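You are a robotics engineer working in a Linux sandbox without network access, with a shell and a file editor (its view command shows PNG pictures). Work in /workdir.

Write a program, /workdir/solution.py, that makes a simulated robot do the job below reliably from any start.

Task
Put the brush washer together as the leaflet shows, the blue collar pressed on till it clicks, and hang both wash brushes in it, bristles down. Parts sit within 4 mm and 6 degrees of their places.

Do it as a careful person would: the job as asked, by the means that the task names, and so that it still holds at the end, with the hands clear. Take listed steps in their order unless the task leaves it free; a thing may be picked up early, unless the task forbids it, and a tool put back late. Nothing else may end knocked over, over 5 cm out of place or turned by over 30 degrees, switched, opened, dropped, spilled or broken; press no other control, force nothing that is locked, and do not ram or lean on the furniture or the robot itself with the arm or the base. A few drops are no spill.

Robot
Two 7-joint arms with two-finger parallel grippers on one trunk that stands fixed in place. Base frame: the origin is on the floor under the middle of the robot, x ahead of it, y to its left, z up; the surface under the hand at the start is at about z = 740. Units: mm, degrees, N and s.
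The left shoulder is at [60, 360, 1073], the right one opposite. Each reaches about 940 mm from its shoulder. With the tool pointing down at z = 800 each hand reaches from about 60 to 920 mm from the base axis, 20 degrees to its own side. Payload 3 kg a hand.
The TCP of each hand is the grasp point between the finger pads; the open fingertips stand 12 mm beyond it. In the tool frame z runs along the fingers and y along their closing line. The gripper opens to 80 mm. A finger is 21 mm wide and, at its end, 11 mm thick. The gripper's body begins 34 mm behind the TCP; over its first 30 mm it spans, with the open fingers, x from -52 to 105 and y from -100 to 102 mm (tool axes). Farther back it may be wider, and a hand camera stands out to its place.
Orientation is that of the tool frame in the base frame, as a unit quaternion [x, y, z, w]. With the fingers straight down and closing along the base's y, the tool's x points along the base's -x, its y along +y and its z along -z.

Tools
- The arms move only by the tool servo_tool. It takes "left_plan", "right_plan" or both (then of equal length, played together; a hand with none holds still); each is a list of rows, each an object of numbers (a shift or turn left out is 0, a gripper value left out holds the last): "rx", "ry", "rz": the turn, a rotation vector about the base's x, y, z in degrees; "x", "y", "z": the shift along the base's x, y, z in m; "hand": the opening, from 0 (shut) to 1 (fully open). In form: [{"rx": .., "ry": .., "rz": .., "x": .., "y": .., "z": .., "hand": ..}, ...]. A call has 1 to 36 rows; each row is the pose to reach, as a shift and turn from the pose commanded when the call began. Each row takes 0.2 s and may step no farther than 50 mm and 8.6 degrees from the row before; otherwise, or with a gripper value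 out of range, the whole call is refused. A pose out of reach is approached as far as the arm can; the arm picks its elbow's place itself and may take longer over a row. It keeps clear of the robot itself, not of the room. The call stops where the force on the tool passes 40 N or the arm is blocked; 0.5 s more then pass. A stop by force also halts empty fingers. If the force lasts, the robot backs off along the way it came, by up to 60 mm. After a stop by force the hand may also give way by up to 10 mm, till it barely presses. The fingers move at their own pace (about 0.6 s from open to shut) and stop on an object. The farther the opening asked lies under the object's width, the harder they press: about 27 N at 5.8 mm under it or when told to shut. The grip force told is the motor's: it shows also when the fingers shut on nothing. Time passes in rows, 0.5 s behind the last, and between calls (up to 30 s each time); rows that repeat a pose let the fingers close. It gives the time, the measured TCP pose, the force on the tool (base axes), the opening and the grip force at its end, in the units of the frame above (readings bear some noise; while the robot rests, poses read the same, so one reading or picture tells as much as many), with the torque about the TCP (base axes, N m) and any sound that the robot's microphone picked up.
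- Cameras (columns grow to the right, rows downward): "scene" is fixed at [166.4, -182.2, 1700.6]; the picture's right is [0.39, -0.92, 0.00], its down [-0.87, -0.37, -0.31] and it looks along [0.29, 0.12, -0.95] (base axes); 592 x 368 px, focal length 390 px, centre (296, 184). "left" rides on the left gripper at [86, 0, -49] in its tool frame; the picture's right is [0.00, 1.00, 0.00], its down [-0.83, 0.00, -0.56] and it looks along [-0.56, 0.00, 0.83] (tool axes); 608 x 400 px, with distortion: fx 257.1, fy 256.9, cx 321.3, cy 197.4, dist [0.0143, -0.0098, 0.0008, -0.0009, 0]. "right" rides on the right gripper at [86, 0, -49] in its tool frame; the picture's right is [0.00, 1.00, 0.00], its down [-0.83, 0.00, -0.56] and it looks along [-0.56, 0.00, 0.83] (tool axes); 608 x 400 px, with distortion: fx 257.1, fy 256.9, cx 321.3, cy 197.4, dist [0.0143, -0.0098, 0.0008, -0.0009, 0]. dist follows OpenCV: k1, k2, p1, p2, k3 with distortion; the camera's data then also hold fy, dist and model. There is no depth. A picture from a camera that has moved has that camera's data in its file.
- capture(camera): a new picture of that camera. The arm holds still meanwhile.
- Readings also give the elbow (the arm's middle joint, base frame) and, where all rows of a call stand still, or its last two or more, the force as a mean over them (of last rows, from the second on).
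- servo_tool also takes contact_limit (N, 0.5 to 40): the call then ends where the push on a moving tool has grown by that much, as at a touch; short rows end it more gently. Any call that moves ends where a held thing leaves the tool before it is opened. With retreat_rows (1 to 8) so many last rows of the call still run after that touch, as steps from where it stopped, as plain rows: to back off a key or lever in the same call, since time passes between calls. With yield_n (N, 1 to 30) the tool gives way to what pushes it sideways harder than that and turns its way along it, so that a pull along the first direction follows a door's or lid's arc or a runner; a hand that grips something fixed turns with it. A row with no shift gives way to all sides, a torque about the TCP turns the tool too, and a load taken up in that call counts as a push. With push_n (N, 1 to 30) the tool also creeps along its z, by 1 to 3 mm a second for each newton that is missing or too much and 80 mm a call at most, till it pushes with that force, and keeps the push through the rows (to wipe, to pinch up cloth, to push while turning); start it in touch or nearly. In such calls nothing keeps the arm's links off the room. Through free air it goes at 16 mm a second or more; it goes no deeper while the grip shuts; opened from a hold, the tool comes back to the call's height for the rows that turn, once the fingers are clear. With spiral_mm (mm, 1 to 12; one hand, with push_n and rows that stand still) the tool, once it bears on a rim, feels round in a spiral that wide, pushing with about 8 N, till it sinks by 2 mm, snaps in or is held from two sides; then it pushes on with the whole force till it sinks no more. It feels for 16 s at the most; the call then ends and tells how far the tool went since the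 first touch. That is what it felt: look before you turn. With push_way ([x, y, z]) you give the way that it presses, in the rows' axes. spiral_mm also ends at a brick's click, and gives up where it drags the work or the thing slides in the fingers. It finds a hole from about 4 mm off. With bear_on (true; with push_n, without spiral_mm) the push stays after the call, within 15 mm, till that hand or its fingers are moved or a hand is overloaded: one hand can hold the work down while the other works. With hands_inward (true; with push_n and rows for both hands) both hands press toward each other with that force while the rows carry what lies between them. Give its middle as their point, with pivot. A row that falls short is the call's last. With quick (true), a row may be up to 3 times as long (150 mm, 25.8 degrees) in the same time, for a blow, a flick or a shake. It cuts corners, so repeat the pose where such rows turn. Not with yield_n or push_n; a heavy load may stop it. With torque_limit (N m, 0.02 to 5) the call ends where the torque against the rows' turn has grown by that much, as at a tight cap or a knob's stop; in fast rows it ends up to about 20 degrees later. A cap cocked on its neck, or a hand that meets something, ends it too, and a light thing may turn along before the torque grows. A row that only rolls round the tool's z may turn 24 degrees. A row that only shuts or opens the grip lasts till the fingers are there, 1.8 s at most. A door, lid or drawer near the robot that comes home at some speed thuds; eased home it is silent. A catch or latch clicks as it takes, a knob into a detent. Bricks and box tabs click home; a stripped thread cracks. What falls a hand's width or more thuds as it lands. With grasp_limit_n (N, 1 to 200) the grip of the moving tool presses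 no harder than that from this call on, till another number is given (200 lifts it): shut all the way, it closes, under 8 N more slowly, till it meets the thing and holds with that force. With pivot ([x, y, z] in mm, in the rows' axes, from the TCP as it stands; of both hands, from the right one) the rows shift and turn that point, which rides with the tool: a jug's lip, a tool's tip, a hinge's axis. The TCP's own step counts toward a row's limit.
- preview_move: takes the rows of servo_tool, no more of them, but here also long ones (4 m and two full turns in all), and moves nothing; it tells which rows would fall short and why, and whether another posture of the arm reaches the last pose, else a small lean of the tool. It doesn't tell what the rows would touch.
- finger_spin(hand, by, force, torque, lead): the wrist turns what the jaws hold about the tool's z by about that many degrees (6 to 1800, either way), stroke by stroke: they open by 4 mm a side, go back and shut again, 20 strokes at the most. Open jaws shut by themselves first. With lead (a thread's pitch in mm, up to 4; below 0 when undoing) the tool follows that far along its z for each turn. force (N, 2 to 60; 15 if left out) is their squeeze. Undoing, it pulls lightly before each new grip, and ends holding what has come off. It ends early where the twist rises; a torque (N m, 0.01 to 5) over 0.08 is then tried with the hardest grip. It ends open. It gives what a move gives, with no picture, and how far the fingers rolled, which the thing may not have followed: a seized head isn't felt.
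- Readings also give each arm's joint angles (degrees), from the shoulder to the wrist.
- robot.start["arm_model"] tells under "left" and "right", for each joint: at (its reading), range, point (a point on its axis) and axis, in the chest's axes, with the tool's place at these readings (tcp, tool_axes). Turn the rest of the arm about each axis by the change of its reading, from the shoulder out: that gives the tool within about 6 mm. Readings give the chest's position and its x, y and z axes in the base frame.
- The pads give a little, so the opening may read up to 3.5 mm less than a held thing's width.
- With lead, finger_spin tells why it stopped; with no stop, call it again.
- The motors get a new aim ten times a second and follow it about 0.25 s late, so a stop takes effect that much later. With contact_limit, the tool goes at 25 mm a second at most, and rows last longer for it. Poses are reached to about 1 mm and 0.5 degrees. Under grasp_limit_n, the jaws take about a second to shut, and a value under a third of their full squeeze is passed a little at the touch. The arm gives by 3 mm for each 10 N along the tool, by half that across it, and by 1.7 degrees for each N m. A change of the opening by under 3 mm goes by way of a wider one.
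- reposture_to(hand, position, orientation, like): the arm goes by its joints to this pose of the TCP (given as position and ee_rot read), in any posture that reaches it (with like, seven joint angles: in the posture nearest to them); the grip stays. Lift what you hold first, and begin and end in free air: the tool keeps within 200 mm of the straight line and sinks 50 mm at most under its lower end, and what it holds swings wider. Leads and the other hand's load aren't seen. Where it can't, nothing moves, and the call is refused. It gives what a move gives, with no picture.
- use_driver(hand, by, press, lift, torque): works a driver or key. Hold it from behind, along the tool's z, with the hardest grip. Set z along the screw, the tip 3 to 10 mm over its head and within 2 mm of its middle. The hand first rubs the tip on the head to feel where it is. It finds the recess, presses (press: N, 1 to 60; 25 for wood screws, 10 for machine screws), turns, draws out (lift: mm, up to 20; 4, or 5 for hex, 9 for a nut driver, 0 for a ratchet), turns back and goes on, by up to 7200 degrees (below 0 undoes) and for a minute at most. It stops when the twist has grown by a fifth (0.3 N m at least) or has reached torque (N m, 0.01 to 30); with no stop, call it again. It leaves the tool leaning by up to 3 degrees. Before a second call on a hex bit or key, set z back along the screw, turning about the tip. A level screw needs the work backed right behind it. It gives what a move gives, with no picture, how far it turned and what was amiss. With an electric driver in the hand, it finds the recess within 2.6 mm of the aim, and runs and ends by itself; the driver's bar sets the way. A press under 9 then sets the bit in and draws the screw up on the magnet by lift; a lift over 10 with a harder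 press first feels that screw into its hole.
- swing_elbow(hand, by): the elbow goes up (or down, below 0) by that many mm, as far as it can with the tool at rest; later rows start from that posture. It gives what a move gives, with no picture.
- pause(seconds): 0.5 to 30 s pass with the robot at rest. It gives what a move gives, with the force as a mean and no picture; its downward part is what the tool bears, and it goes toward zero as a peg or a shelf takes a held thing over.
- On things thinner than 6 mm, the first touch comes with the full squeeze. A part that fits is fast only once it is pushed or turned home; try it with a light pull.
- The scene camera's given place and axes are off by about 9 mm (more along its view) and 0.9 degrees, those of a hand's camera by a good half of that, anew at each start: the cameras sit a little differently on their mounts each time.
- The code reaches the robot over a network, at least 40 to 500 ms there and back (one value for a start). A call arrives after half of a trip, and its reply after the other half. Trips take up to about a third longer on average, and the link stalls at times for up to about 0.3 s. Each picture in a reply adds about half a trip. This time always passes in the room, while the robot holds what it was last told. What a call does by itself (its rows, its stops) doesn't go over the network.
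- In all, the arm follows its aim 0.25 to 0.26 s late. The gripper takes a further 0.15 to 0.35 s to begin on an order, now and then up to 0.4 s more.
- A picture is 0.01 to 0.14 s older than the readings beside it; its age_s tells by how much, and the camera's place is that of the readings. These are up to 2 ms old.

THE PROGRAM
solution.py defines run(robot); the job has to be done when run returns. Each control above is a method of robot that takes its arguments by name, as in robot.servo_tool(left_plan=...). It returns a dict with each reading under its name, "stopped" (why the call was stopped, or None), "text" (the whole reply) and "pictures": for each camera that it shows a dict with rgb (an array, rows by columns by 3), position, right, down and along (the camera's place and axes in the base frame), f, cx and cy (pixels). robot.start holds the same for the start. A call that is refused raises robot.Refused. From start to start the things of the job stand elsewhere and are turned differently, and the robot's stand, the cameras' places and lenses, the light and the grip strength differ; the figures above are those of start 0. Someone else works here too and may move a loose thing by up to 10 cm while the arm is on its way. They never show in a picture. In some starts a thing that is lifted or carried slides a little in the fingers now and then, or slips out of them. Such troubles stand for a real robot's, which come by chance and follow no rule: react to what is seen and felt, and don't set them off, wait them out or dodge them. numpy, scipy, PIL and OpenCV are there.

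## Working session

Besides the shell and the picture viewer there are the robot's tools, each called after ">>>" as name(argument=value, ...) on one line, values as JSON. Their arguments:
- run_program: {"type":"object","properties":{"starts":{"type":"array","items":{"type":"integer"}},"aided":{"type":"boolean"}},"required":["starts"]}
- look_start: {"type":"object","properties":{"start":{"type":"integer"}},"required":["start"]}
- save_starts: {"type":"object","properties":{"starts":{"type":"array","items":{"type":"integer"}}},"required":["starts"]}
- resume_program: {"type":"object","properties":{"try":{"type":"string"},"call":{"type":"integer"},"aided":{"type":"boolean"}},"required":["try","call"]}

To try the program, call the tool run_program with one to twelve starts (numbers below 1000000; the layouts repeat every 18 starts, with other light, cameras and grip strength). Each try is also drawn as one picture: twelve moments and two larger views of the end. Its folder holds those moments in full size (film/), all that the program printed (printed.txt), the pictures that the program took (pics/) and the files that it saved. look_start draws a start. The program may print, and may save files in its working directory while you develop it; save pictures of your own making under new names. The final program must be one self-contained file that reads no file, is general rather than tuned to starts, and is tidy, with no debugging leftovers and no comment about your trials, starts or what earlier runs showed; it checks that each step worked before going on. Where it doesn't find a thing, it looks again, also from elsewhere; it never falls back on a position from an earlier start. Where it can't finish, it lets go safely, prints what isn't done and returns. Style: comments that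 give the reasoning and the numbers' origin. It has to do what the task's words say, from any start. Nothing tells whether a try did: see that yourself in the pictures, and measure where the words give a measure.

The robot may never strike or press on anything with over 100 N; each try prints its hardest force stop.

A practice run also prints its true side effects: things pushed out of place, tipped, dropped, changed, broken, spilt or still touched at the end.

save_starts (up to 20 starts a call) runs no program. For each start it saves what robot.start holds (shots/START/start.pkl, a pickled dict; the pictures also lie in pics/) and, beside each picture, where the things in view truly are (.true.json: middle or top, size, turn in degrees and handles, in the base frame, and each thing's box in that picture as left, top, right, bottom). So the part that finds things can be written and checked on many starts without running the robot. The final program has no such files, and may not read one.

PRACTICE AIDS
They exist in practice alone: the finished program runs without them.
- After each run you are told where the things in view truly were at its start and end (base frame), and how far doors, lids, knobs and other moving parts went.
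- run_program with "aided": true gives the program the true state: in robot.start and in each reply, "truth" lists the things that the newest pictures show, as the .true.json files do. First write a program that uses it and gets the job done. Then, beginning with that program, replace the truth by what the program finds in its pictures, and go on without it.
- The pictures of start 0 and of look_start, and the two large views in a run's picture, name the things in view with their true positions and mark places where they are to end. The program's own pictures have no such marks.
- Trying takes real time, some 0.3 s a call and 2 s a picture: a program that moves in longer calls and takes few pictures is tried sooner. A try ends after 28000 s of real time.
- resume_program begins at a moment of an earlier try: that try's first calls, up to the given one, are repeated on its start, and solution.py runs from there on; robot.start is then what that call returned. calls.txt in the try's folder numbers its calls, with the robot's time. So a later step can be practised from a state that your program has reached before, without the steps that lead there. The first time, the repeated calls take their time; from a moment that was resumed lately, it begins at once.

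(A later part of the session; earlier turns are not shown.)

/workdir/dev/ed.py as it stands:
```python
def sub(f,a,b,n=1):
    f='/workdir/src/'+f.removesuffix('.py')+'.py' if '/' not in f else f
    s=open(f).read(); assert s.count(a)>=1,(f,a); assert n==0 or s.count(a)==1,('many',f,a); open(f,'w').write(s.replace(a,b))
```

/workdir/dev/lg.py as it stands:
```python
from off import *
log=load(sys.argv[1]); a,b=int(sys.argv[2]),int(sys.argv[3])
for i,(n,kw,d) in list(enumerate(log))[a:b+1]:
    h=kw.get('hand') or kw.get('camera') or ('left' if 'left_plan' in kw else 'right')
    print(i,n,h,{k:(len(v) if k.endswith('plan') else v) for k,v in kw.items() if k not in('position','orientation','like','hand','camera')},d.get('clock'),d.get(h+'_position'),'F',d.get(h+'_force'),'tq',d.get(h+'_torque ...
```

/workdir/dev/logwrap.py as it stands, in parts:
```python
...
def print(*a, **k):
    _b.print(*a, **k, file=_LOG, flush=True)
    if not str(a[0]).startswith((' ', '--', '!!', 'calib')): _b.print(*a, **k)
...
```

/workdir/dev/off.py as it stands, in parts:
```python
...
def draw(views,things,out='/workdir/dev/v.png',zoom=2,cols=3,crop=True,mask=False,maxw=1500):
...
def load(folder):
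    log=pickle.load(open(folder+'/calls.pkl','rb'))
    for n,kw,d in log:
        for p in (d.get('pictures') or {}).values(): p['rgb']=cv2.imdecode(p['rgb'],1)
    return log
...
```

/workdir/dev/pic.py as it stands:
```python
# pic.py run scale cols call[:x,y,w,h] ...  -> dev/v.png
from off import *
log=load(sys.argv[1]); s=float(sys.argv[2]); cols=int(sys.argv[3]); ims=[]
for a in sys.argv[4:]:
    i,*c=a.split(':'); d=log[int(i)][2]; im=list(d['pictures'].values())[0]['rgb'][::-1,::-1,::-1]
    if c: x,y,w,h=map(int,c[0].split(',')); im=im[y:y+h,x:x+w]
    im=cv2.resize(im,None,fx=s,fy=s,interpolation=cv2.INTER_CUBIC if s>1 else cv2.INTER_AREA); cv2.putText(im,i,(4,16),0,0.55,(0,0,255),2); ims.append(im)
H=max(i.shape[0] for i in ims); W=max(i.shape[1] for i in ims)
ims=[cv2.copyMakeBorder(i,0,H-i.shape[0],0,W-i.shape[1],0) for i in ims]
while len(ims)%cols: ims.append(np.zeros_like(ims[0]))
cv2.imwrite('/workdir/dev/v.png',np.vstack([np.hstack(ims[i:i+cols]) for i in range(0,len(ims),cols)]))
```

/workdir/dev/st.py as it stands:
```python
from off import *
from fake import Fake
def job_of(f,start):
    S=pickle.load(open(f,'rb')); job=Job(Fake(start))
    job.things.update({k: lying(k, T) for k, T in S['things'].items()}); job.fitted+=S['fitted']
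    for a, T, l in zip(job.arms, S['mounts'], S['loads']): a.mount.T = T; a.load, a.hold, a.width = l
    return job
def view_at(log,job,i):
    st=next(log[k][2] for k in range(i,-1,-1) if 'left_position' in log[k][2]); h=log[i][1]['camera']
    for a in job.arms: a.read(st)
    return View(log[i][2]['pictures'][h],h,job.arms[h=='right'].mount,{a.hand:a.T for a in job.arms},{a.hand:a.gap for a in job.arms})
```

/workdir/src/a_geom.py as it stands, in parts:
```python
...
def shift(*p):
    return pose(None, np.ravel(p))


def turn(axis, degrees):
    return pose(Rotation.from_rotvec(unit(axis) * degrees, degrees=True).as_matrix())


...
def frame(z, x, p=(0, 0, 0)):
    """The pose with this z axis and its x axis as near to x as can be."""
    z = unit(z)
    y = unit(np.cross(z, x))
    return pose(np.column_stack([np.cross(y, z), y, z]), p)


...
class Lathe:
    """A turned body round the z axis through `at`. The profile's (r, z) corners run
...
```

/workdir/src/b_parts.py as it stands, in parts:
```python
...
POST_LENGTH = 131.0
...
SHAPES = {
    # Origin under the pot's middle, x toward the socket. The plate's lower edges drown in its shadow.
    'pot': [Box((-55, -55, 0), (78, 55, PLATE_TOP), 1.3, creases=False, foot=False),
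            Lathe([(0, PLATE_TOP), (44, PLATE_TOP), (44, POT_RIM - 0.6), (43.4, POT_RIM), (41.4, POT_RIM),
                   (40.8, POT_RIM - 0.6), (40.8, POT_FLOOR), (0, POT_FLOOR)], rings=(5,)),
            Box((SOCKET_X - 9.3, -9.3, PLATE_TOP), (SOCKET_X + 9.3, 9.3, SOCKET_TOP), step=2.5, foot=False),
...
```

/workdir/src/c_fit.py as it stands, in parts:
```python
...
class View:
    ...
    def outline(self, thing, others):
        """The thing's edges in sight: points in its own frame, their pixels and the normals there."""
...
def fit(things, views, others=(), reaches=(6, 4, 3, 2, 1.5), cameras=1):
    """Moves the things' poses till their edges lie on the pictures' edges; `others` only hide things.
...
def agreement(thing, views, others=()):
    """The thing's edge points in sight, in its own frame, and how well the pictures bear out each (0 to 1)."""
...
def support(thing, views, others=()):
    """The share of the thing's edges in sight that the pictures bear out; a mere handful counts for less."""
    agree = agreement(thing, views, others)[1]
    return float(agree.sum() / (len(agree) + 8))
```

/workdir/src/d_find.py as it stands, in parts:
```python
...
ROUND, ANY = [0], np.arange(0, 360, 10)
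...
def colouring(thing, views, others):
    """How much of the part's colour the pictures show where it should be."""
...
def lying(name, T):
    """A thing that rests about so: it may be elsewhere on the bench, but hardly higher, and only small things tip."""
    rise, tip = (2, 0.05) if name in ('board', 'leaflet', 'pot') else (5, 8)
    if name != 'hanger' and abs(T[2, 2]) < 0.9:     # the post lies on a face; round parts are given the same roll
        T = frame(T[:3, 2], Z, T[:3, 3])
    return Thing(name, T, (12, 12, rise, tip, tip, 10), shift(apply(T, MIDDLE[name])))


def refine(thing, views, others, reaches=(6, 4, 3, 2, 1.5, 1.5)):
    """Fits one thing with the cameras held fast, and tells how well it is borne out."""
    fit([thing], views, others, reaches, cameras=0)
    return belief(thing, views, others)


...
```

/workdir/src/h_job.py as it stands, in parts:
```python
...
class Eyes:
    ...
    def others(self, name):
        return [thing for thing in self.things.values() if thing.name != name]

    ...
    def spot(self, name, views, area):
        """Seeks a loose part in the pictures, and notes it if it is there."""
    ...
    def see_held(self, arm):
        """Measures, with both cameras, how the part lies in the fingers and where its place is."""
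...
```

View /workdir/dev/v.png

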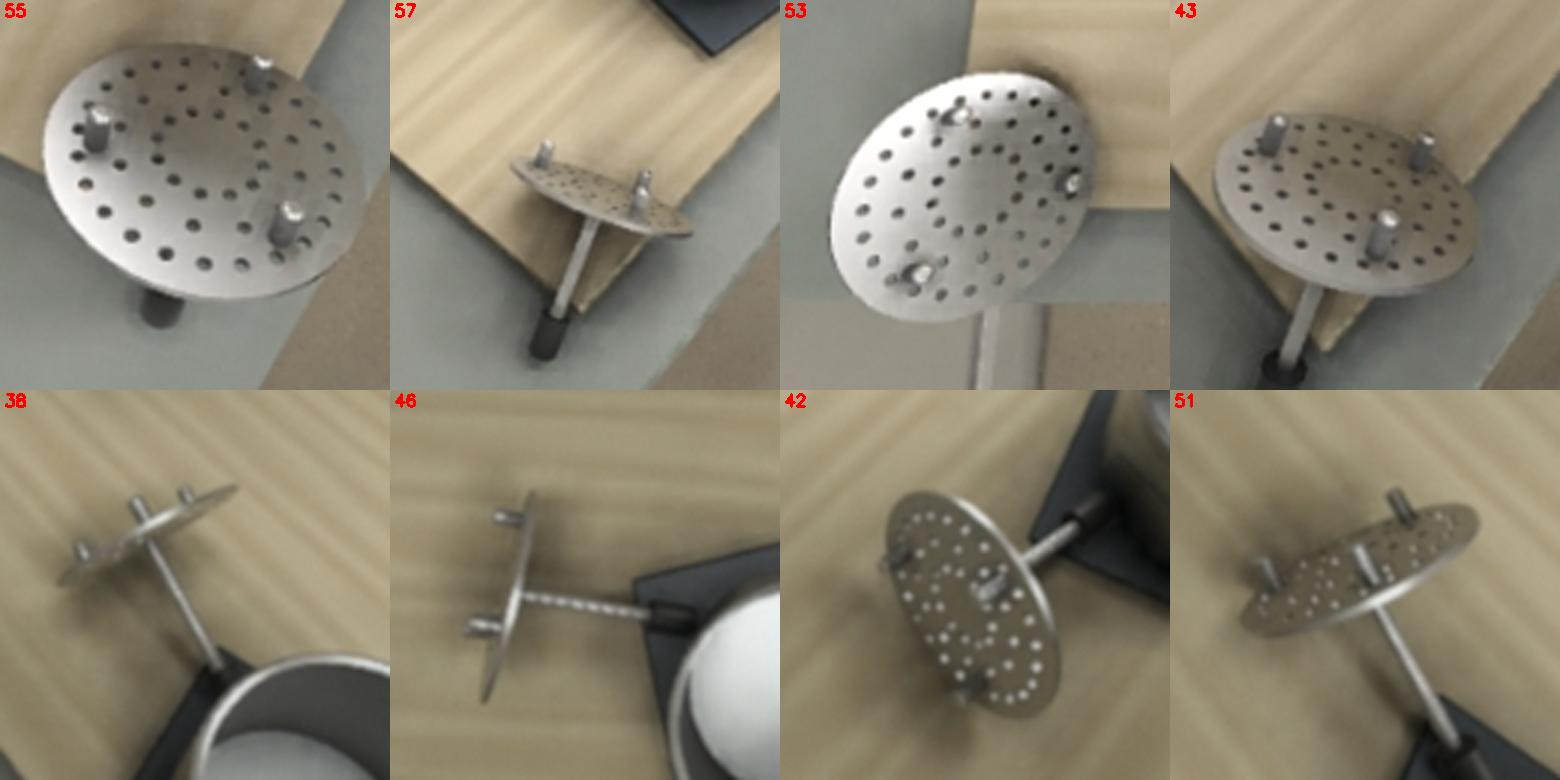

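```bash
cd /workdir/dev; export OMP_NUM_THREADS=1; cat off.py | head -60; cat > t26.py <<'E'
# score of a guessed sieve lie in a search's views: run state x y yaw tilt calls...
from st import *
run,st=sys.argv[1],int(sys.argv[2]); n=int(run.split('start')[1])%18
log=load('/workdir/runs/'+run); job=job_of(f'/workdir/runs/{run}/state_{st}.pkl',n); name='sieve'
x,y,yaw,tilt=map(float,sys.argv[3:7]); V=[view_at(log,job,int(i)) for i in sys.argv[7:]]; known=job.others(name)
best=None
for dx in (-8,0,8):
  for dy in (-8,0,8):
    for da in (-12,0,12):
        T=shift(x+dx,y+dy,751+36)@turn(Z,yaw+da)@turn(Y,tilt)@shift(0,0,-12); t=lying(name,T); s=refine(t,V,known,(8,6,4,3,2,1.5))
        if not best or s>best[0]: best=s,t
s,t=best; print('%.2f'%s,t.middle,t.T[:3,2],[(round(support(t,[v],known),2),len(v.outline(t,known)[0])) for v in V])
draw(V,[t],zoom=4,cols=3)
E
python t26.py 023_start61 34 468 208 -100 110 36 38 40 42 44 46
```

```text
import pickle,sys,time,glob,json
for f in sorted(glob.glob('/workdir/src/*.py')): exec(compile(open(f).read(),f,'exec'))
np.set_printoptions(suppress=True,linewidth=170,precision=2)
def draw(views,things,out='/workdir/dev/v.png',zoom=2,cols=3,crop=True,mask=False,maxw=1500):
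    ims=[]
    for v in views:
        im=v.rgb[:,:,::-1].copy()
        if mask: im[v.open==0]//=2
        im=cv2.resize(im,None,fx=zoom,fy=zoom,interpolation=cv2.INTER_CUBIC); al=[]
        for t in things:
            _,p,n=v.outline(t,things); al.append(p)
            for u in p: cv2.circle(im,tuple(int(round(a)) for a in (u+0.5)*zoom-0.5),1 if zoom>1.5 else 0,(0,255,0) if t.name!='green' else (255,0,255),-1)
        al=np.vstack(al) if al else []
        if crop and len(al):
            lo=np.maximum(al.min(0)*zoom-25,0).astype(int); hi=(al.max(0)*zoom+25).astype(int); im=im[lo[1]:hi[1],lo[0]:hi[0]]
        ims.append(im[::-1,::-1])
    H=max(i.shape[0] for i in ims); W=max(i.shape[1] for i in ims)
    ims=[cv2.copyMakeBorder(i,0,H-i.shape[0],0,W-i.shape[1],0) for i in ims]
    while len(ims)%cols: ims.append(np.zeros_like(ims[0]))
    im=np.vstack([np.hstack(ims[i:i+cols]) for i in range(0,len(ims),cols)]); s=min(1,maxw/max(im.shape))
    cv2.imwrite(out,cv2.resize(im,None,fx=s,fy=s,interpolation=cv2.INTER_AREA))
def load(folder):
    log=pickle.load(open(folder+'/calls.pkl','rb'))
    for n,kw,d in log:
        for p in (d.get('pictures') or {}).values(): p['rgb']=cv2.imdecode(p['rgb'],1)
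    return log
def views_of(log):
    M={h:Unknown(np.eye(4),(5,5,5,.7,.7,.7)) for h in('left','right')}; V=[]; truth={}
    for n,kw,d in log:
        for t in d.get('truth') or []: truth.setdefault(t['name'],t)
        if 'left_position' in d: st=d
        if n=='capture':
            h=kw['camera']; V.append(View(d['pictures'][h],h,M[h],{k:pose(Rotation.from_quat(st[k+'_ee_rot']).as_matrix(),st[k+'_position']) for k in M},{k:st[k+'_finger_gap'] for k in M}))
    return V,M,truth
NAMES=dict(pot='washer pot',sieve='scrub sieve',post='square post',hanger='brush hanger',green='green wash brush',yellow='yellow wash brush',collar='splash collar',board='brush washer board',leaflet='brush washer leaflet')
def tell(t,truth,sc=0):
    k=truth.get(NAMES[t.name]) if t else None
    if t is None: print('   none'); return
    m=t.middle
    print('  %-8s score %.2f at %s yaw %.0f tilt %.1f'%(t.name,sc,m.round(1),bearing(t.T[:3,0]),angle(t.T[:3,2],Z)), '' if not k else '| off %s truth yaw %s tilt %s'%((m-k['centre']).round(1),k['yaw'],k.get('tilt')))
_extra=lambda a:''
0.58 [466.23 210.59 786.33] [-0.18 -0.94 -0.3 ] [(0.65, 139), (0.43, 199), (0.61, 157), (0.62, 154), (0.61, 169), (0.46, 173)]
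```

View /workdir/dev/v.png

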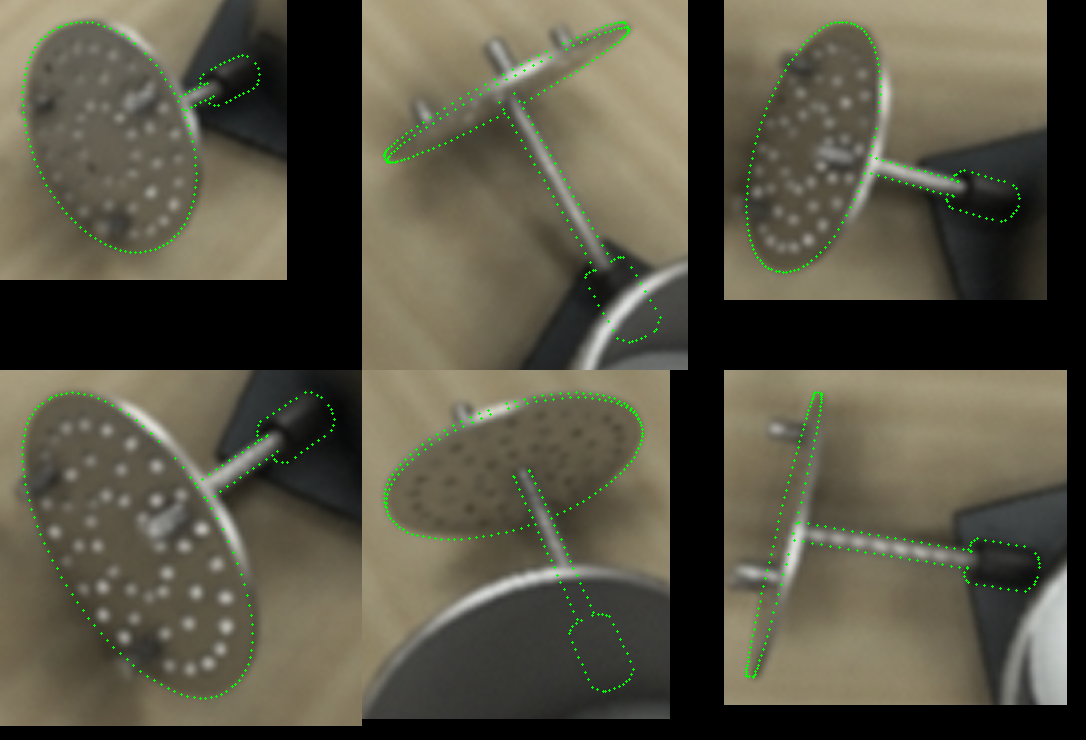

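```bash
cd /workdir/dev; export OMP_NUM_THREADS=1; for s in 54 58 65; do echo == $s; sed -n '/slipped/,$p' ../runs/023_start$s/log.txt | grep -E "spot sieve|plan sieve|there sieve|^sieve|^-- call|gap" | head -14 | cut -c1-130; done; cat > t27.py <<'E'
from st import *
cases=[('023_start61',34,(466.2,210.6,786.3),(-.18,-.94,-.3),(36,38,40,42,44,46)),('023_start63',55,(405.5,270.5,783),(-.23,.81,-.55),(43,49,53,55,57,59,61))]
D=[]
for run,st,m,z,calls in cases:
    log=load('/workdir/runs/'+run); job=job_of(f'/workdir/runs/{run}/state_{st}.pkl',int(run[-2:])%18)
    D.append(([view_at(log,job,i) for i in calls],job.others('sieve'),frame(z,Z,m)@shift(0,0,-12)))
for lo,hi,R,r in [(11,12.6,38.5,2.5),(10,12.6,38.5,2.5),(9.5,12.6,38.5,2.5),(9,12.6,38.5,2.5),(10,12,38.5,2.5),(10,13.2,38.5,2.5),(10,12.6,39,2.5),(10,12.6,38,2.5),(10,12.6,38.5,2.1),(10,12.6,38.5,2.9)]:
    SHAPES['sieve']=[Lathe([(0,lo),(R,lo),(R,hi),(r,hi),(r,65),(5.3,65),(6.3,66),(6.3,83),(4.3,85),(0,85)],rings=(1,2),step=2.5)]
    out=[]
    for V,known,T in D:
        t=lying('sieve',T); fit([t],V,known,(4,3,2,1.5,1.5),cameras=1); out.append(support(t,V,known))
    print(lo,hi,R,r,np.array(out).round(3)*100)
E
python t27.py
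```

```text
== 54
sieve: the sieve has slipped out of the fingers
-- call 35 clock 34.5 cpu 42 []
   spot sieve 0.88 (array([476.75,  42.84, 763.72]), array([-0.,  0.,  1.]))
   plan sieve right cost 1.6 grip at [ 0.  0. 77.] along [ 0.  0. -1.] x [-0.5  -0.87  0.  ]
   there sieve 0.02 moved 1.9 [-1.57  0.28  0.    0.01 -0.19 -0.  ]
sieve: the sieve is not where it was
-- call 45 clock 129.5 cpu 51 []
   spot sieve 0.89 (array([427.09,  83.08, 763.45]), array([-0.,  0.,  1.]))
   plan sieve left cost 1.6 grip at [ 0.  0. 77.] along [ 0.  0. -1.] x [-0.87  0.5   0.  ]
   there sieve 0.89 moved 0.4 [ 0.22  0.09 -0.08  0.13  0.07  0.  ]
   there sieve 0.77 moved 0.2 [-0.06  0.09  0.1  -0.04 -0.04  0.  ]
   gap 11.8 miss [-1.43 -0.02 -0.13 -0.08  0.35 -0.02] [-0.06 -0.05 -0.08]
sieve: the sieve has slipped out of the fingers
-- call 61 clock 174.4 cpu 58 []
== 58
sieve: the sieve has slipped out of the fingers
-- call 34 clock 111.4 cpu 42 []
   spot sieve 0.42 (array([212.42, 204.23, 778.9 ]), array([ 0.89,  0.  , -0.45]))
   spot sieve 0.69 (array([437.27, 304.35, 776.44]), array([ 0.88, -0.37, -0.28]))
sieve: no grip on the sieve leads to its place
-- call 57 clock 210.5 cpu 111 []
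   spot sieve 0.69 (array([436.61, 304.52, 776.48]), array([ 0.88, -0.38, -0.27]))
   plan sieve left cost 8.2 grip at [ 0.  0. 45.] along [-0.99  0.   -0.12] x [-0.12  0.    0.99]
   there sieve 0.76 moved 1.3 [ 0.69 -0.02  0.63  0.57 -0.61 -0.06]
   there sieve 0.58 moved 0.5 [-0.01  0.16  0.09  0.06  0.35 -0.01]
   gap 3.9 miss [ 0.28  0.26 -0.32 -0.06 -0.59  0.16] [-0.24  0.04  0.21]
   spot sieve 0.82 (array([516.63, 285.45, 762.51]), array([0., 0., 1.]))
   plan sieve left cost 1.3 grip at [ 0.  0. 77.] along [ 0.  0. -1.] x [-0.87  0.5   0.  ]
   there sieve 0.88 moved 0.2 [ 0.1  -0.05  0.18  0.06 -0.03  0.  ]
== 65
sieve: the sieve has slipped out of the fingers
-- call 35 clock 34.5 cpu 63 []
   spot sieve 0.67 (array([569.35,  57.39, 786.13]), array([ 0.89, -0.19, -0.42]))
sieve: no grip on the sieve leads to its place
-- call 42 clock 121.6 cpu 79 []
   spot sieve 0.74 (array([569.55,  57.16, 786.38]), array([ 0.88, -0.19, -0.43]))
sieve: no grip on the sieve leads to its place
-- call 48 clock 147.3 cpu 100 []
   spot sieve 0.74 (array([569.53,  57.28, 786.45]), array([ 0.88, -0.19, -0.43]))
sieve: no grip on the sieve leads to its place
-- call 55 clock 179.5 cpu 123 []
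   spot sieve 0.71 (array([569.67,  57.18, 786.61]), array([ 0.88, -0.19, -0.43]))
sieve: no grip on the sieve leads to its place
-- call 61 clock 212.4 cpu 146 []
11 12.6 38.5 2.5 [59.4 76.2]
10 12.6 38.5 2.5 [60.9 75.3]
9.5 12.6 38.5 2.5 [59.7 72.5]
9 12.6 38.5 2.5 [56.1 68.7]
10 12 38.5 2.5 [60.9 76.3]
10 13.2 38.5 2.5 [59.2 72.7]
10 12.6 39 2.5 [57.6 74.3]
10 12.6 38 2.5 [61.1 73.7]
10 12.6 38.5 2.1 [63.  74.3]
10 12.6 38.5 2.9 [59.4 74.9]
```

```bash
cd /workdir/dev; export OMP_NUM_THREADS=1; cat t18.py; cat t17.py; python pic.py ../runs/023_start54 0.7 3 66 69 71 73 75 77 79 81 83;  cp v.png v1.png; python pic.py ../runs/023_start62 0.7 3 $(python -c "
from off import *
log=load('../runs/023_start62'); print(*[i for i,l in enumerate(log) if l[0]=='capture'][-3:])"); cp v.png v2.png;  python pic.py ../runs/023_start64 0.7 3 $(python -c "
from off import *
log=load('../runs/023_start64'); print(*[i for i,l in enumerate(log) if l[0]=='capture'][-3:])"); python -c "
import cv2,numpy as np
cv2.imwrite('v.png',np.vstack([cv2.imread('v1.png')[280:560],cv2.imread('v2.png'),cv2.imread('v.png')]))"
```

```text
# replay seeks: run state name
from st import *
import off
for run,st,name in [('019_start30',148,'post'),('019_start30',181,'post'),('017_start35',130,'post'),('018_start27',71,'post'),('018_start50',95,'post'),('018_start50',113,'post'),('018_start53',74,'post'),('018_start53',85,'post')]:
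    n=int(run.split('start')[1])%18; log=load('../runs/'+run); job=job_of(f'../runs/{run}/state_{st}.pkl',n); k=st-113*(run[:3]=='019')
    last=job.things.pop(name); c=[i for i in range(k+1,min(k+30,len(log))) if log[i][0]=='capture']; V=[view_at(log,job,i) for i in c]
    # groups of three that end with the steep view
    dips=[np.degrees(np.arcsin(-v.T[2,2])) for v in V]; print(run,st,np.round(dips))
    for j in range(2,len(V)):
        if dips[j]>66 and 40<dips[j-1]<68 and 40<dips[j-2]<68:
            T=V[j].T; spot=T[:3,3]+T[:3,2]*(760-T[2,3])/T[2,2]; t=time.time(); job.spot(name,V[j-2:j+1],(spot[:2]-260,spot[:2]+260)); job.things.pop(name,None); print('      %.0fs'%(time.time()-t))
# regression of searches: survey and seek
from st import *
import off,os
off.print=lambda *a,**k:None
names=sys.argv[1].split(',')
def caps(log,a,b): return [i for i in range(a,b) if log[i][0]=='capture']
for run in sys.argv[2:]:
    n=int(run.split('start')[1])%18; log=load(run)
    fs=sorted(glob.glob(run+'/state_*.pkl'),key=lambda f:int(f.split('_')[-1][:-4]))
    f=next(f for f in fs if 'pot' in pickle.load(open(f,'rb'))['things']); job=job_of(f,n); k=int(f.split('_')[-1][:-4])
    c=caps(log,0,k+1); V=[view_at(log,job,i) for i in c[-8:-5]+c[-4:-1]+c[-10:-8]+[c[-5],c[-1]]]
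    b=job.things['board'].middle[:2]; out=run[-11:]
    for name in names:
        old=job.things.pop(name); t=time.time(); ok=job.spot(name,V,(b-(230,480),b+(300,480)))
        out+=' | %s %s'%(name[:3],'%.2f d%.1f a%.0f %.0fs'%(belief(job.things[name],V,job.others(name)),norm(job.things[name].middle-old.middle),angle(old.T[:3,2],job.things[name].T[:3,2]),time.time()-t) if ok else 'NONE'); job.things[name]=old
    print(out,flush=True)
```

View /workdir/dev/v.png

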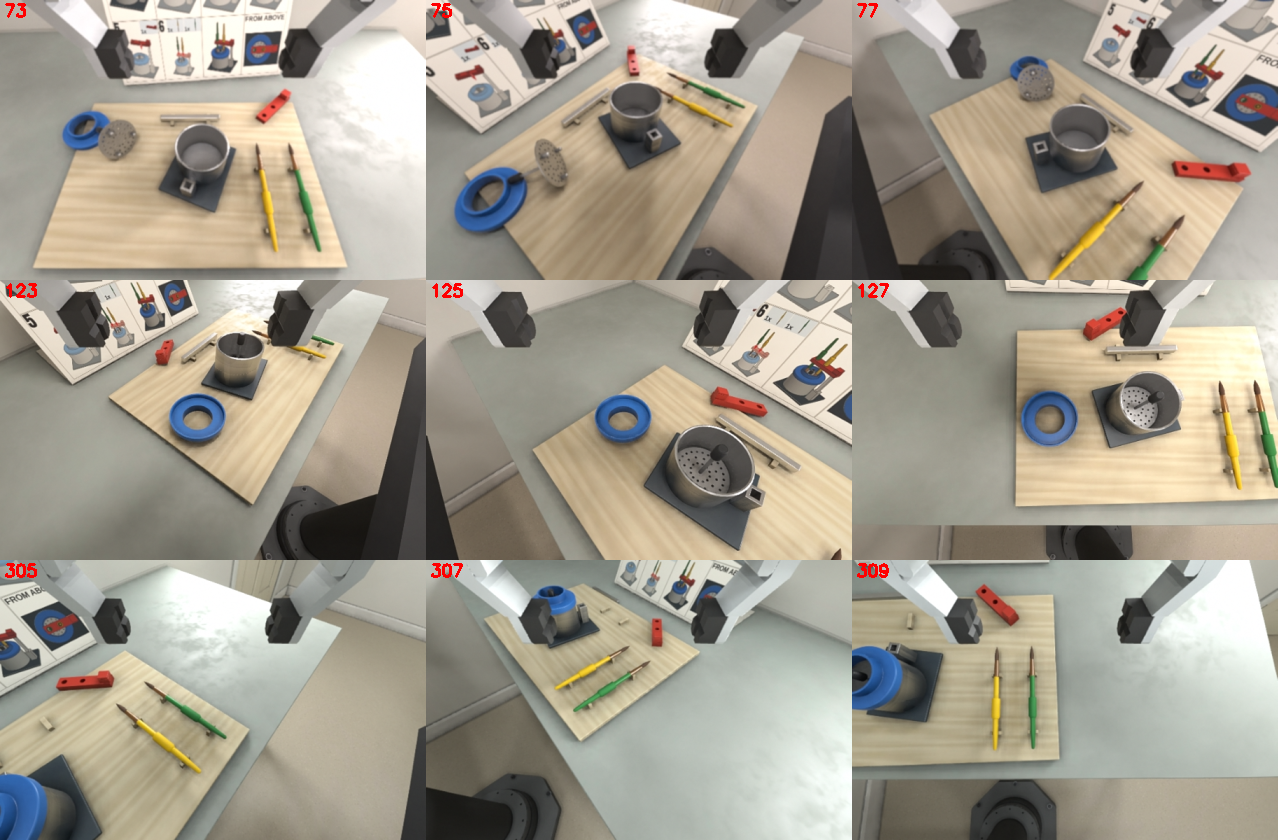

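```bash
cd /workdir/dev; export OMP_NUM_THREADS=1; python - <<'E'
from ed import sub
sub('b_parts',"Lathe([(0, 11), (38.5, 11), (38.5, 12.6), (2.5, 12.6),","Lathe([(0, 10.3), (38.5, 10.3), (38.5, 12.5), (2.5, 12.5),")
sub('d_find',"(0, 36, ANY[::2]), (0, 115, ANY)],","(0, 36, ANY[::2])] + [(0, tip, FINE) for tip in (115, 105, 124)],")
sub('d_find',"ROUND, ANY = [0], np.arange(0, 360, 10)","ROUND, ANY, FINE = [0], np.arange(0, 360, 10), np.arange(0, 360, 5)")
sub('d_find','''    if thing.name == 'post':        # any straight rim resembles its sides, so it has to show its ends too
        local, agree = agreement(thing, views, others)
        ends = agree[at_post_end(local)]
        return float(agree.sum() / (len(agree) + 8) * min(1.0, (ends.sum() + 1) / (len(ends) + 2) / 0.4))
    return support(thing, views, others) * min(1.0, colouring(thing, views, others) / 0.5)


def at_post_end(local):
    return np.abs(local[:, 2] - POST_LENGTH / 2) > POST_LENGTH / 2 - 1
''','''    local, agree = agreement(thing, views, others)
    shown = [(agree[mark].sum() + 1) / (mark.sum() + 2) / 0.4 for mark in marks(thing.name, local)]
    return float(agree.sum() / (len(agree) + 8) * min(1.0, colouring(thing, views, others) / 0.5, *shown))


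def marks(name, local):
    """Groups of a grey part's edge points that each have to show, as other rims resemble the rest: the post's
    ends; the sieve's disc, and its stem."""
    z = local[:, 2]
    return {'post': [np.abs(z - POST_LENGTH / 2) > POST_LENGTH / 2 - 1], 'sieve': [z < 13, z > 13]}.get(name, [])
''')
sub('d_find','''            if name == 'post':
                groups.append(keep[at_post_end(local[keep])])
''','''            groups += [keep[mark] for mark in marks(name, local[keep])[:1]]
''')
E
cat > t28.py <<'E'
# replay seeks: name run:state[:ncalls] ...
from st import *
name=sys.argv[1]
for a in sys.argv[2:]:
    run,st,*m=a.split(':'); st=int(st)
    n=int(run.split('start')[1])%18; log=load('../runs/'+run); job=job_of(f'../runs/{run}/state_{st}.pkl',n); k=st
    job.things.pop(name,None); c=[i for i in range(k+1,min(k+int(m[0] if m else 24),len(log))) if log[i][0]=='capture']; V=[view_at(log,job,i) for i in c]
    dips=[np.degrees(np.arcsin(-v.T[2,2])) for v in V]; print(run,st)
    for j in range(2,len(V)):
        if dips[j]>66 and 40<dips[j-1]<68 and 40<dips[j-2]<68:
            T=V[j].T; spot=T[:3,3]+T[:3,2]*(760-T[2,3])/T[2,2]; t=time.time(); print(c[j],spot[:2].round(),end=''); job.spot(name,V[j-2:j+1],(spot[:2]-260,spot[:2]+260)); job.things.pop(name,None); print('      %.0fs'%(time.time()-t),flush=True)
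E
(python t28.py sieve 023_start54:61 023_start61:34:20 023_start58:34 023_start65:35:8 > o1.txt &  python t28.py sieve 023_start63:34 020_start43:34:16 023_start55:34:30 023_start57:34 > o2.txt; wait); cat o1.txt o2.txt | paste -sd' ' | sed 's/s  */s\n/g; s/array//g' | cut -c1-200
```

```text
023_start54 61 79 [476. -44.]   spot sieve 0.71 (([526.92,  71.21, 787.47]), ([ 0.51,  0.81, -0.28]))       27s
023_start61 34 40 [454. 269.]   spot sieve 0.55 (([465.23, 209.62, 787.75]), ([-0.17, -0.93, -0.32]))       25s
46 [545. 125.]   spot sieve 0.25 (([466.02, 204.99, 768.08]), ([-0.19, -0.8 ,  0.57]))       34s
53 [489. 357.]   spot sieve 0.42 (([465.79, 211.9 , 788.06]), ([-0.23, -0.92, -0.31]))       28s
023_start58 34 51 [465. 115.]   spot sieve 0.21 (([209.92, 209.97, 773.64]), ([ 0.89, -0.  , -0.45]))       31s
57 [597.  81.]   spot sieve 0.72 (([437.43, 304.31, 776.39]), ([ 0.88, -0.37, -0.28]))       17s
023_start65 35 42 [493.  57.]   spot sieve 0.68 (([569.83,  57.28, 785.76]), ([ 0.89, -0.19, -0.42]))       20s
023_start63 34 47 [463. 114.]   spot sieve 0.73 (([405.3 , 271.24, 782.18]), ([-0.22,  0.81, -0.55]))       25s
53 [548.  61.]   spot sieve 0.76 (([404.99, 269.95, 783.93]), ([-0.21,  0.83, -0.51]))       14sTraceback (most recent call last):
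  File "/workdir/dev/t28.py", line 6, in <module>
    n=int(run.split('start')[1])%18; log=load('../runs/'+run); job=job_of(f'../runs/{run}/state_{st}.pkl',n); k=st
                                                                   ~~~~~~^^^^^^^^^^^^^^^^^^^^^^^^^^^^^^^^^^^
  File "/workdir/dev/st.py", line 4, in job_of
    S=pickle.load(open(f,'rb')); job=Job(Fake(start))
                  ~~~~^^^^^^^^
FileNotFoundError: [Errno 2] No such file or directory: '../runs/020_start43/state_34.pkl'
```

```bash
cd /workdir/dev; export OMP_NUM_THREADS=1; sed -n '/post has slipped/,$p' ../runs/023_start64/log.txt | grep -vE "^!!|seated|follow" | head -40 | sed 's/array//g' | cut -c1-140; echo; sed -n '/post has slipped/,/hanger/p' ../runs/023_start60/log.txt | grep -vE "^!!|follow|watcher" | head -34 | sed 's/array//g' | cut -c1-150
```

```text
post: the post has slipped out of the fingers
-- call 184 clock 526.1 cpu 230 ['sieve', 'collar']
   spot post 0.44 (([575.35, -97.99, 765.44]), ([1.  , 0.03, 0.06]))
   spot post 0.44 (([ 522.79, -106.98,  756.88]), ([-1.  , -0.  , -0.05]))
   spot post 0.43 (([465.16, 264.16, 744.21]), ([ 1.  ,  0.04, -0.  ]))
   spot post 0.52 (([ 544.84, -108.61,  759.64]), ([-1.  , -0.02, -0.03]))
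post: no grip on the post leads to its place
-- call 210 clock 634.9 cpu 295 ['sieve', 'collar']
   spot post 0.45 (([396.52, 111.5 , 748.28]), ([-0.  ,  1.  ,  0.03]))
   spot post 0.16 (([563.2 , 192.65, 768.08]), ([-0.05, -0.97,  0.23]))
   spot post 0.46 (([465.08, 264.18, 744.43]), ([-1.  , -0.04,  0.  ]))
   spot post 0.47 (([ 520.52, -174.6 ,  762.58]), ([0.99, 0.01, 0.13]))
   spot post 0.66 (([764.83, 163.5 , 744.47]), ([-0.03,  1.  , -0.  ]))
post: no grip on the post leads to its place
-- call 245 clock 782.0 cpu 352 ['sieve', 'collar']
   spot post 0.53 (([763.22, 163.18, 748.2 ]), ([-0.06,  1.  ,  0.06]))
post: no grip on the post leads to its place
-- call 251 clock 798.8 cpu 365 ['sieve', 'collar']
   spot post 0.57 (([763.02, 163.37, 748.84]), ([-0.06,  1.  ,  0.07]))
   plan post left cost 9.4 grip at [ 12.5   0.  120. ] along [-1.    0.   -0.09] x [-0.09  0.    1.  ]
   there post 0.83 moved 4.0 [-1.02  0.51 -0.17 -1.51  0.52  0.  ]
   there post 0.67 moved 0.7 [-0.19 -0.06 -0.37 -0.28  0.17  0.04]
   gap 0.2 miss [ 0.9  -0.79 -0.77  0.09  0.25  0.11] [ 0.19 -0.14 -0.18]
post: the fingers did not close on the post as they should
-- call 264 clock 846.9 cpu 380 ['sieve', 'collar']
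   spot post 0.56 (([763.28, 163.55, 748.33]), ([-0.06,  1.  ,  0.06]))
post: no grip on the post leads to its place
-- call 270 clock 857.9 cpu 392 ['sieve', 'collar']
   spot post 0.57 (([763.15, 163.14, 748.18]), ([-0.06,  1.  ,  0.07]))
   plan post left cost 11.5 grip at [ 12.5  -0.  120. ] along [-1.    0.   -0.09] x [ 0.09 -0.   -1.  ]
   plan post left cost 16.5 grip at [ 12.5  -0.  120. ] along [-1.    0.   -0.09] x [ 0.09 -0.   -1.  ]
   there post 0.63 moved 4.0 [ 0.41  0.88  0.13 -1.33 -0.6   0.  ]
   there post 0.76 moved 3.1 [-0.43 -0.26  0.75 -0.24 -1.12 -0.09]
   gap 0.0 miss [ 0.1  -0.11 -1.24  0.34 -0.05  0.03] [-0.66 -0.25  2.85]
post: the fingers did not close on the post as they should
-- call 283 clock 907.8 cpu 408 ['sieve', 'collar']
   spot post 0.46 (([763.04, 163.68, 748.23]), ([-0.06,  1.  ,  0.07]))
   spot post 0.48 (([ 534.38, -173.09,  742.71]), ([1.  , 0.03, 0.  ]))
   spot post 0.46 (([465.17, 266.05, 744.31]), ([1.  , 0.03, 0.  ]))
   spot post 0.55 (([ 545.6 , -106.59,  759.17]), ([ 1.  , -0.  ,  0.04]))

post: the post has slipped out of the fingers
-- call 186 clock 548.5 cpu 215 ['sieve', 'collar']
   spot post 0.75 (([732.69,  -7.61, 755.84]), ([-0.87,  0.5 ,  0.  ]))
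   seated post [112.17 -63.68 -74.39] tilt 90.0
   plan post left cost 8.3 grip at [ 12.5   0.  112. ] along [-0.97  0.   -0.26] x [-0.26  0.    0.97]
   there post 0.82 moved 0.9 [-0.22  0.17  0.37  0.04  0.44  0.  ]
   there post 0.88 moved 1.1 [ 1.05  0.19 -0.39 -0.08 -0.33  0.01]
   gap 8.8 miss [ 0.54 -0.28 -0.23 -0.1   0.25 -0.11] [ 0.07 -0.09  0.28]
   held post score 0.69 pot 0.65 slid [ 1.88 -0.33 -1.82  0.06  0.05  0.12] off [ 1.71 -0.95 74.98 -0.28  0.06  0.37] [0.35 0.72 0.   0.66]
-- call 204 clock 619.5 cpu 227 ['sieve', 'collar']
   held post score 0.66 pot 0.67 slid [-1.22  0.07  0.93  0.06 -1.23  0.28] off [ 3.48 -0.94 41.01 -0.15 -1.32 -0.22] [0.47 0.66 0.   0.66]
   held post score 0.61 pot 0.65 slid [-1.81  0.04  1.72 -0.11  1.29 -0.39] off [-4.8   0.66 35.61  0.32  1.35  0.37] [0.42 0.62 0.   0.65]
   held post score 0.64 pot 0.67 slid [-3.09  0.03  2.52  0.1  -1.97  0.38] off [ 1.19  0.2  32.2  -0.25 -1.76 -0.09] [0.5  0.63 0.   0.66]
   hover h 36.5 off [-0.3  -0.36  0.   -0.21 -0.25 -0.11] F [-0.29  0.03 -0.26] tq [ 0.06 -0.03 -0.02] gap 8.7 {}
   lowered h 28.3 off [ 0.96 -0.22  0.   -0.21 -0.25 -0.11] F [-0.5  0.5 -0.4] tq [ 0.01 -0.02 -0.01] gap 8.7 {'stopped in row 2 (left hand)': "the fo
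   pressed h 28.3 off [ 0.64 -0.76  0.   -0.21  0.04 -0.28] F [0.3 0.5 0.9] tq [0.01 0.01 0.  ] gap 8.7 {'stopped in row 7 (left hand)': "the force on
   held post score 0.67 pot 0.63 slid [-3.41  0.03  3.33 -0.05 -2.48 -0.18] off [ 3.49 -0.22 23.71 -0.04 -2.43 -0.22] [0.59 0.64 0.   0.63]
   held post score 0.64 pot 0.64 slid [ 9.39 -0.1  -6.76  0.02  2.9   0.1 ] off [-1.87 -0.52 52.17 -0.22  2.96  0.18] [0.3  0.68 0.   0.63]
   held post score 0.61 pot 0.64 slid [-3.3   0.12  1.17 -0.06  1.76 -0.26] off [-3.61  0.53 35.27  0.27  1.92 -0.24] [0.48 0.61 0.   0.64]
   held post score 0.63 pot 0.65 slid [-2.85  0.13  2.59  0.03 -1.74  0.11] off [ 1.95 -0.73 32.66 -0.23 -1.82 -0.17] [0.52 0.62 0.03 0.66]
   hover h 36.3 off [-1.32  0.87 -0.    0.36 -0.02  0.34] F [-0.01  0.25 -0.31] tq [-0.01  0.05 -0.02] gap 8.7 {}
   lowered h 28.5 off [-0.47  0.76 -0.    0.29 -0.08  0.4 ] F [0.3 0.7 0.4] tq [-0.01 -0.05 -0.02] gap 8.7 {'stopped in row 2 (left hand)': "the force
   pressed h 28.3 off [-0.88  0.75 -0.    0.29  0.22  0.22] F [-0.3  0.5  0.8] tq [0.02 0.01 0.03] gap 8.7 {'stopped in row 7 (left hand)': "the force
   held post score 0.66 pot 0.60 slid [-0.62 -0.13  0.21  0.07 -1.5   0.28] off [ 2.29  0.12 27.32 -0.   -1.28  0.28] [0.51 0.65 0.   0.6 ]
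   held post score 0.62 pot 0.65 slid [-2.44 -0.06  2.67 -0.01 -1.73 -0.07] off [ 0.94 -0.73 37.2   0.07 -1.67 -0.31] [0.55 0.58 0.   0.64]
   held post score 0.60 pot 0.66 slid [ 1.03  0.2  -2.72 -0.1   4.17 -0.39] off [-6.56  0.99 39.88  0.11  3.99 -0.2 ] [0.54 0.57 0.   0.65]
   held post score 0.63 pot 0.66 slid [ 0.03 -0.07  1.35  0.07 -1.79  0.28] off [ 2.37  0.44 36.67 -0.14 -1.52  0.07] [0.54 0.61 0.   0.66]
   hover h 35.8 off [ 0.35 -0.16  0.   -0.12 -0.12  0.17] F [ 0.09  0.1  -0.46] tq [ 0.    0.03 -0.01] gap 8.7 {}
   lowered h 25.8 off [ 0.25 -1.2   0.   -0.06 -0.19  0.13] F [0.2 0.6 0.3] tq [-0.04  0.02  0.  ] gap 8.8 {'stopped in row 2 (left hand)': "the force
   pressed h 25.9 off [-0.02 -1.32  0.   -0.32  0.13  0.15] F [0.3 0.9 0.9] tq [0.   0.   0.02] gap 8.9 {'stopped in row 7 (left hand)': "the force on
   held post score 0.61 pot 0.62 slid [ 0.7  -0.06 -0.82 -0.03  0.58 -0.14] off [-0.42 -1.07 26.94 -0.18  0.71  0.21] [0.51 0.61 0.   0.62]
   held post score 0.64 pot 0.66 slid [ 6.72 -0.28 -4.41  0.04  0.42  0.13] off [ 2.08 -0.31 49.05  0.05  0.23 -0.35] [0.28 0.69 0.   0.63]
   held post score 0.60 pot 0.65 slid [-2.66  0.34  0.86 -0.04  1.18 -0.11] off [-3.11  0.79 34.88  0.17  1.46  0.15] [0.44 0.63 0.   0.65]
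   held post score 0.63 pot 0.66 slid [-3.41  0.06  3.02  0.03 -1.7   0.08] off [ 2.02  0.24 33.27 -0.07 -1.85  0.2 ] [0.57 0.63 0.   0.66]
```

```bash
cd /workdir/dev; export OMP_NUM_THREADS=1; python lg.py ../runs/023_start64 251 264 | cut -c1-130; python pic.py ../runs/023_start64 0.7 3 253 255 257 260 262 264 2>&1 | tail -1
```

```text
251 capture left {} None None F None tq None gap None  
252 servo_tool left {'left_plan': 10} 813.1 [697.3, 243.2, 982.3] F [0.5, 0.0, 0.0] tq [-0.01, 0.0, 0.01] gap 79.9  
253 capture left {} None None F None tq None gap None  
254 servo_tool left {'left_plan': 17} 817.9 [698.3, 84.7, 982.1] F [1.1, -0.6, -0.2] tq [0.02, -0.01, 0.03] gap 79.9  
255 capture left {} None None F None tq None gap None  
256 servo_tool left {'left_plan': 10} 821.7 [713.4, 164.4, 1001.6] F [-0.9, 0.6, -0.1] tq [-0.04, -0.01, -0.05] gap 79.9  
257 capture left {} None None F None tq None gap None  
258 servo_tool left {'left_plan': 15} 837.2 [757.4, 216.9, 814.1] F [-0.1, 0.0, 0.5] tq [0.01, 0.02, 0.02] gap 25.9  
259 capture left {} None None F None tq None gap None  
260 servo_tool left {'left_plan': 6, 'contact_limit': 6} 840.4 [766.3, 215.5, 764.1] F [-0.3, 0.1, 0.1] tq [0.02, -0.01, 0.0] gap 
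261 capture left {} None None F None tq None gap None  
262 servo_tool left {'left_plan': 3, 'contact_limit': 6} 841.7 [763.0, 217.0, 766.3] F [-0.2, 0.0, -0.4] tq [0.01, -0.05, -0.01] g
263 servo_tool left {'left_plan': 4} 843.7 [763.0, 217.1, 766.2] F [0.3, 0.5, 0.1] tq [-0.02, -0.01, 0.02] gap 0.2  
264 servo_tool left {'left_plan': 7, 'contact_limit': 15} 846.9 [762.3, 216.0, 821.3] F [-0.9, 0.4, -0.6] tq [0.0, 0.0, 0.02] gap 
IndexError: list index out of range
```

```bash
cd /workdir/dev; export OMP_NUM_THREADS=1; python pic.py ../runs/023_start64 0.7 3 253 255 257 259 261; cp v.png v1.png;  python lg.py ../runs/023_start60 198 212 | cut -c1-30 | grep capt | tr '\n' ' '; python pic.py ../runs/023_start60 0.7 3 203 204 207; python -c "
import cv2,numpy as np
cv2.imwrite('v.png',np.vstack([cv2.imread('v1.png'),cv2.imread('v.png')]))"
```

```text
203 capture left {} None None  204 capture right {} None None 206 capture left {} None None  207 capture right {} None None 209 capture left {} None None  210 capture right {} None None 212 capture left {} None None  
```

View /workdir/dev/v.png

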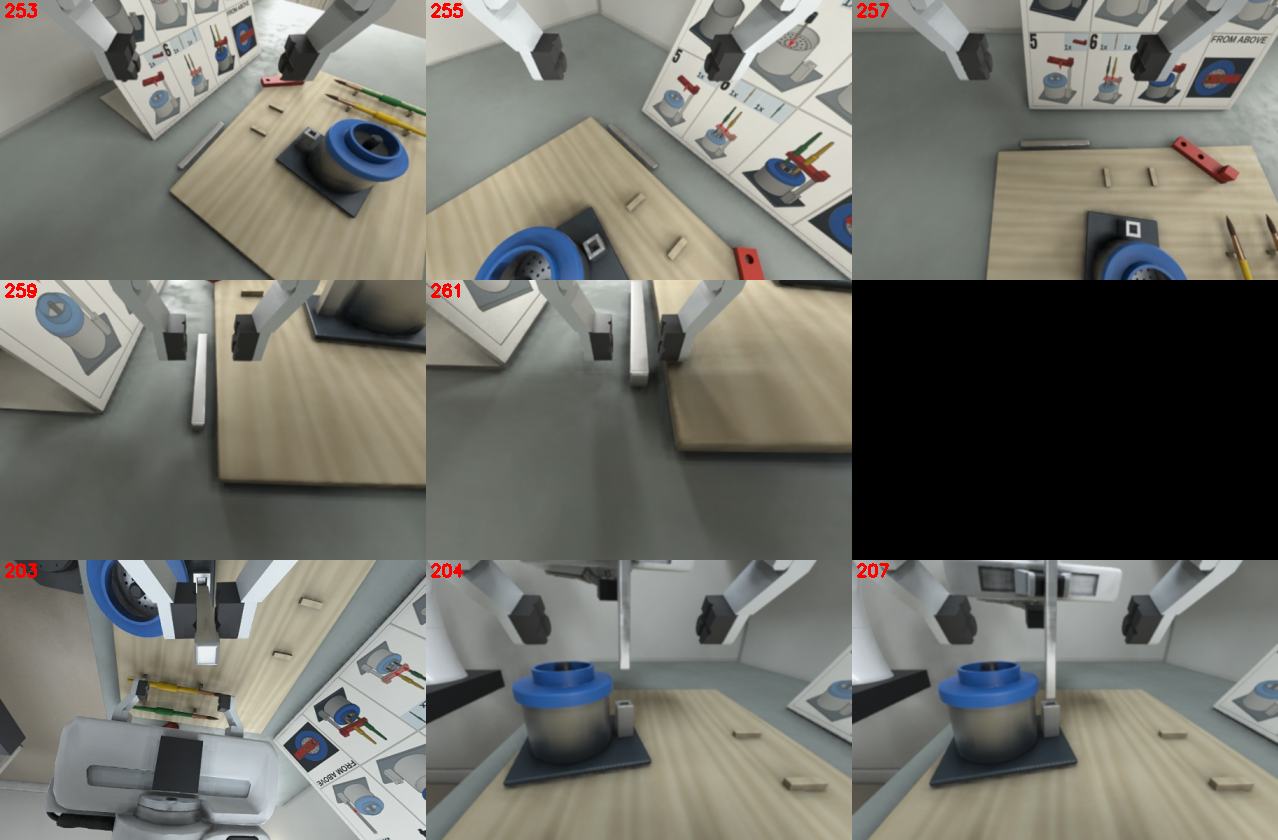

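```bash
cd /workdir/dev; export OMP_NUM_THREADS=1; sed -n '/post has slipped/,/hanger/p' ../runs/023_start60/log.txt | grep -E "watcher|^post|spiral|plan" | cut -c1-150; cat t13.py; python t13.py 023_start60 6 204 206 0 2>&1 | tail -5
```

```text
post: the post has slipped out of the fingers
   plan post left cost 8.3 grip at [ 12.5   0.  112. ] along [-0.97  0.   -0.26] x [-0.26  0.    0.97]
   watcher cost 2.9 [   0.   -194.71   78.67] jaw [-0.98 -0.21 -0.  ] [  18.4   25.1    6.   116.9   53.3   35.7 -110.1]
post: the post does not go in
   watcher cost 3.0 [  50.39 -188.07   78.67] jaw [-0.98 -0.21  0.  ] [  13.8   31.2    8.2  106.    41.1   47.6 -113.7]
post: the post does not go in
   watcher cost 3.0 [ -59.99 -223.9    93.65] jaw [-0.98 -0.2  -0.  ] [  26.3   16.4   -1.2  128.3   66.2   28.  -108. ]
   plan hanger right cost 3.8 grip at [ 0.  0. 25.] along [ 0.  0. -1.] x [-0. -1.  0.]
from st import *
def chk(run,n,st,call,h):
    log=load('/workdir/runs/'+run); job=job_of(f'/workdir/runs/{run}/state_{st}.pkl',n)
    for a in job.arms: a.read(log[call][2])
    arm=job.arms[h]; B=hand_balls(arm.gap); print(run,call,'T',arm.T[:3,3],'z',arm.T[:3,2],'x',arm.T[:3,0], 'pot', job.things['pot'].T[:3,3])
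    for dz in (0,1,2):
      W=carried(B,[arm.T@shift(0,0,dz)])[0]
      for t in job.room.parts():
        g=part_clearance(W[:,None],t); i=g.argmin()
        if g[i]<12: print('  ',dz,t.name,'gap %.1f'%g[i],'ball',B[i], 'nearest skin in tool', apply(inv(arm.T)@t.T,SKIN[t.name])[cdist(apply(t.T,SKIN[t.name]),W[i:i+1,:3]).argmin()])
      g=job.room.clearance(W[:,None],skip=[t.name for t in job.room.parts()]); i=g.argmin(); print('  ',dz,'fixtures %.1f'%g[i],B[i], apply(inv(job.things['board'].T),W[i,:3]))
if __name__=='__main__':
    a=sys.argv[1:]
    for i in range(0,len(a),5): chk(a[i],*map(int,a[i+1:i+5]))
                                     ~~~~~^^^^^^^^^^
  File "/workdir/src/f_room.py", line 110, in value
    return np.array(reply[f'{self.hand}_{key}'], float)
                    ~~~~~^^^^^^^^^^^^^^^^^^^^^^
KeyError: 'left_ee_rot'
```

```bash
cd /workdir/dev; export OMP_NUM_THREADS=1; cat > t29.py <<'E'
# replay see_held: run state calls(pairs: own,watcher)...
from st import *
run,st=sys.argv[1],int(sys.argv[2]); n=int(run.split('start')[1])%18
log=load('../runs/'+run); job=job_of(f'../runs/{run}/state_{st}.pkl',n); arm=next(a for a in job.arms if a.load); c=list(map(int,sys.argv[3:])); S=[]
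for a,b in zip(c[::2],c[1::2]):
    V=[view_at(log,job,a),view_at(log,job,b)]; arm.look=lambda:V[0]; arm.other.look=lambda:V[1]
    job.see_held(arm); print('    hold',arm.hold[:3,3],arm.hold[:3,2])
    draw(V,[job.things[arm.load]],zoom=3,cols=2,out='w.png'); im=cv2.imread('w.png'); S.append(cv2.resize(im,None,fx=700/im.shape[0],fy=700/im.shape[0]))
cv2.imwrite('v.png',np.hstack(S))
E
python t29.py 023_start60 204 206 207 209 210 212 213 | cut -c1-200
```

```text
   held post score 0.66 pot 0.67 slid [-1.22  0.07  0.93  0.06 -1.23  0.28] off [ 3.48 -0.94 41.01 -0.15 -1.32 -0.22] [0.47 0.66 0.   0.66]
    hold [-105.78   -1.07   37.78] [ 0.97  0.01 -0.23]
   held post score 0.61 pot 0.65 slid [-1.81  0.04  1.72 -0.11  1.29 -0.39] off [-4.8   0.66 35.61  0.32  1.35  0.37] [0.42 0.62 0.   0.65]
    hold [-106.72   -0.24   41.88] [ 0.97  0.   -0.26]
   held post score 0.64 pot 0.67 slid [-3.09  0.03  2.52  0.1  -1.97  0.38] off [ 1.19  0.2  32.2  -0.25 -1.76 -0.09] [0.5  0.63 0.   0.66]
    hold [-111.17   -1.     40.71] [ 0.97  0.01 -0.22]
```

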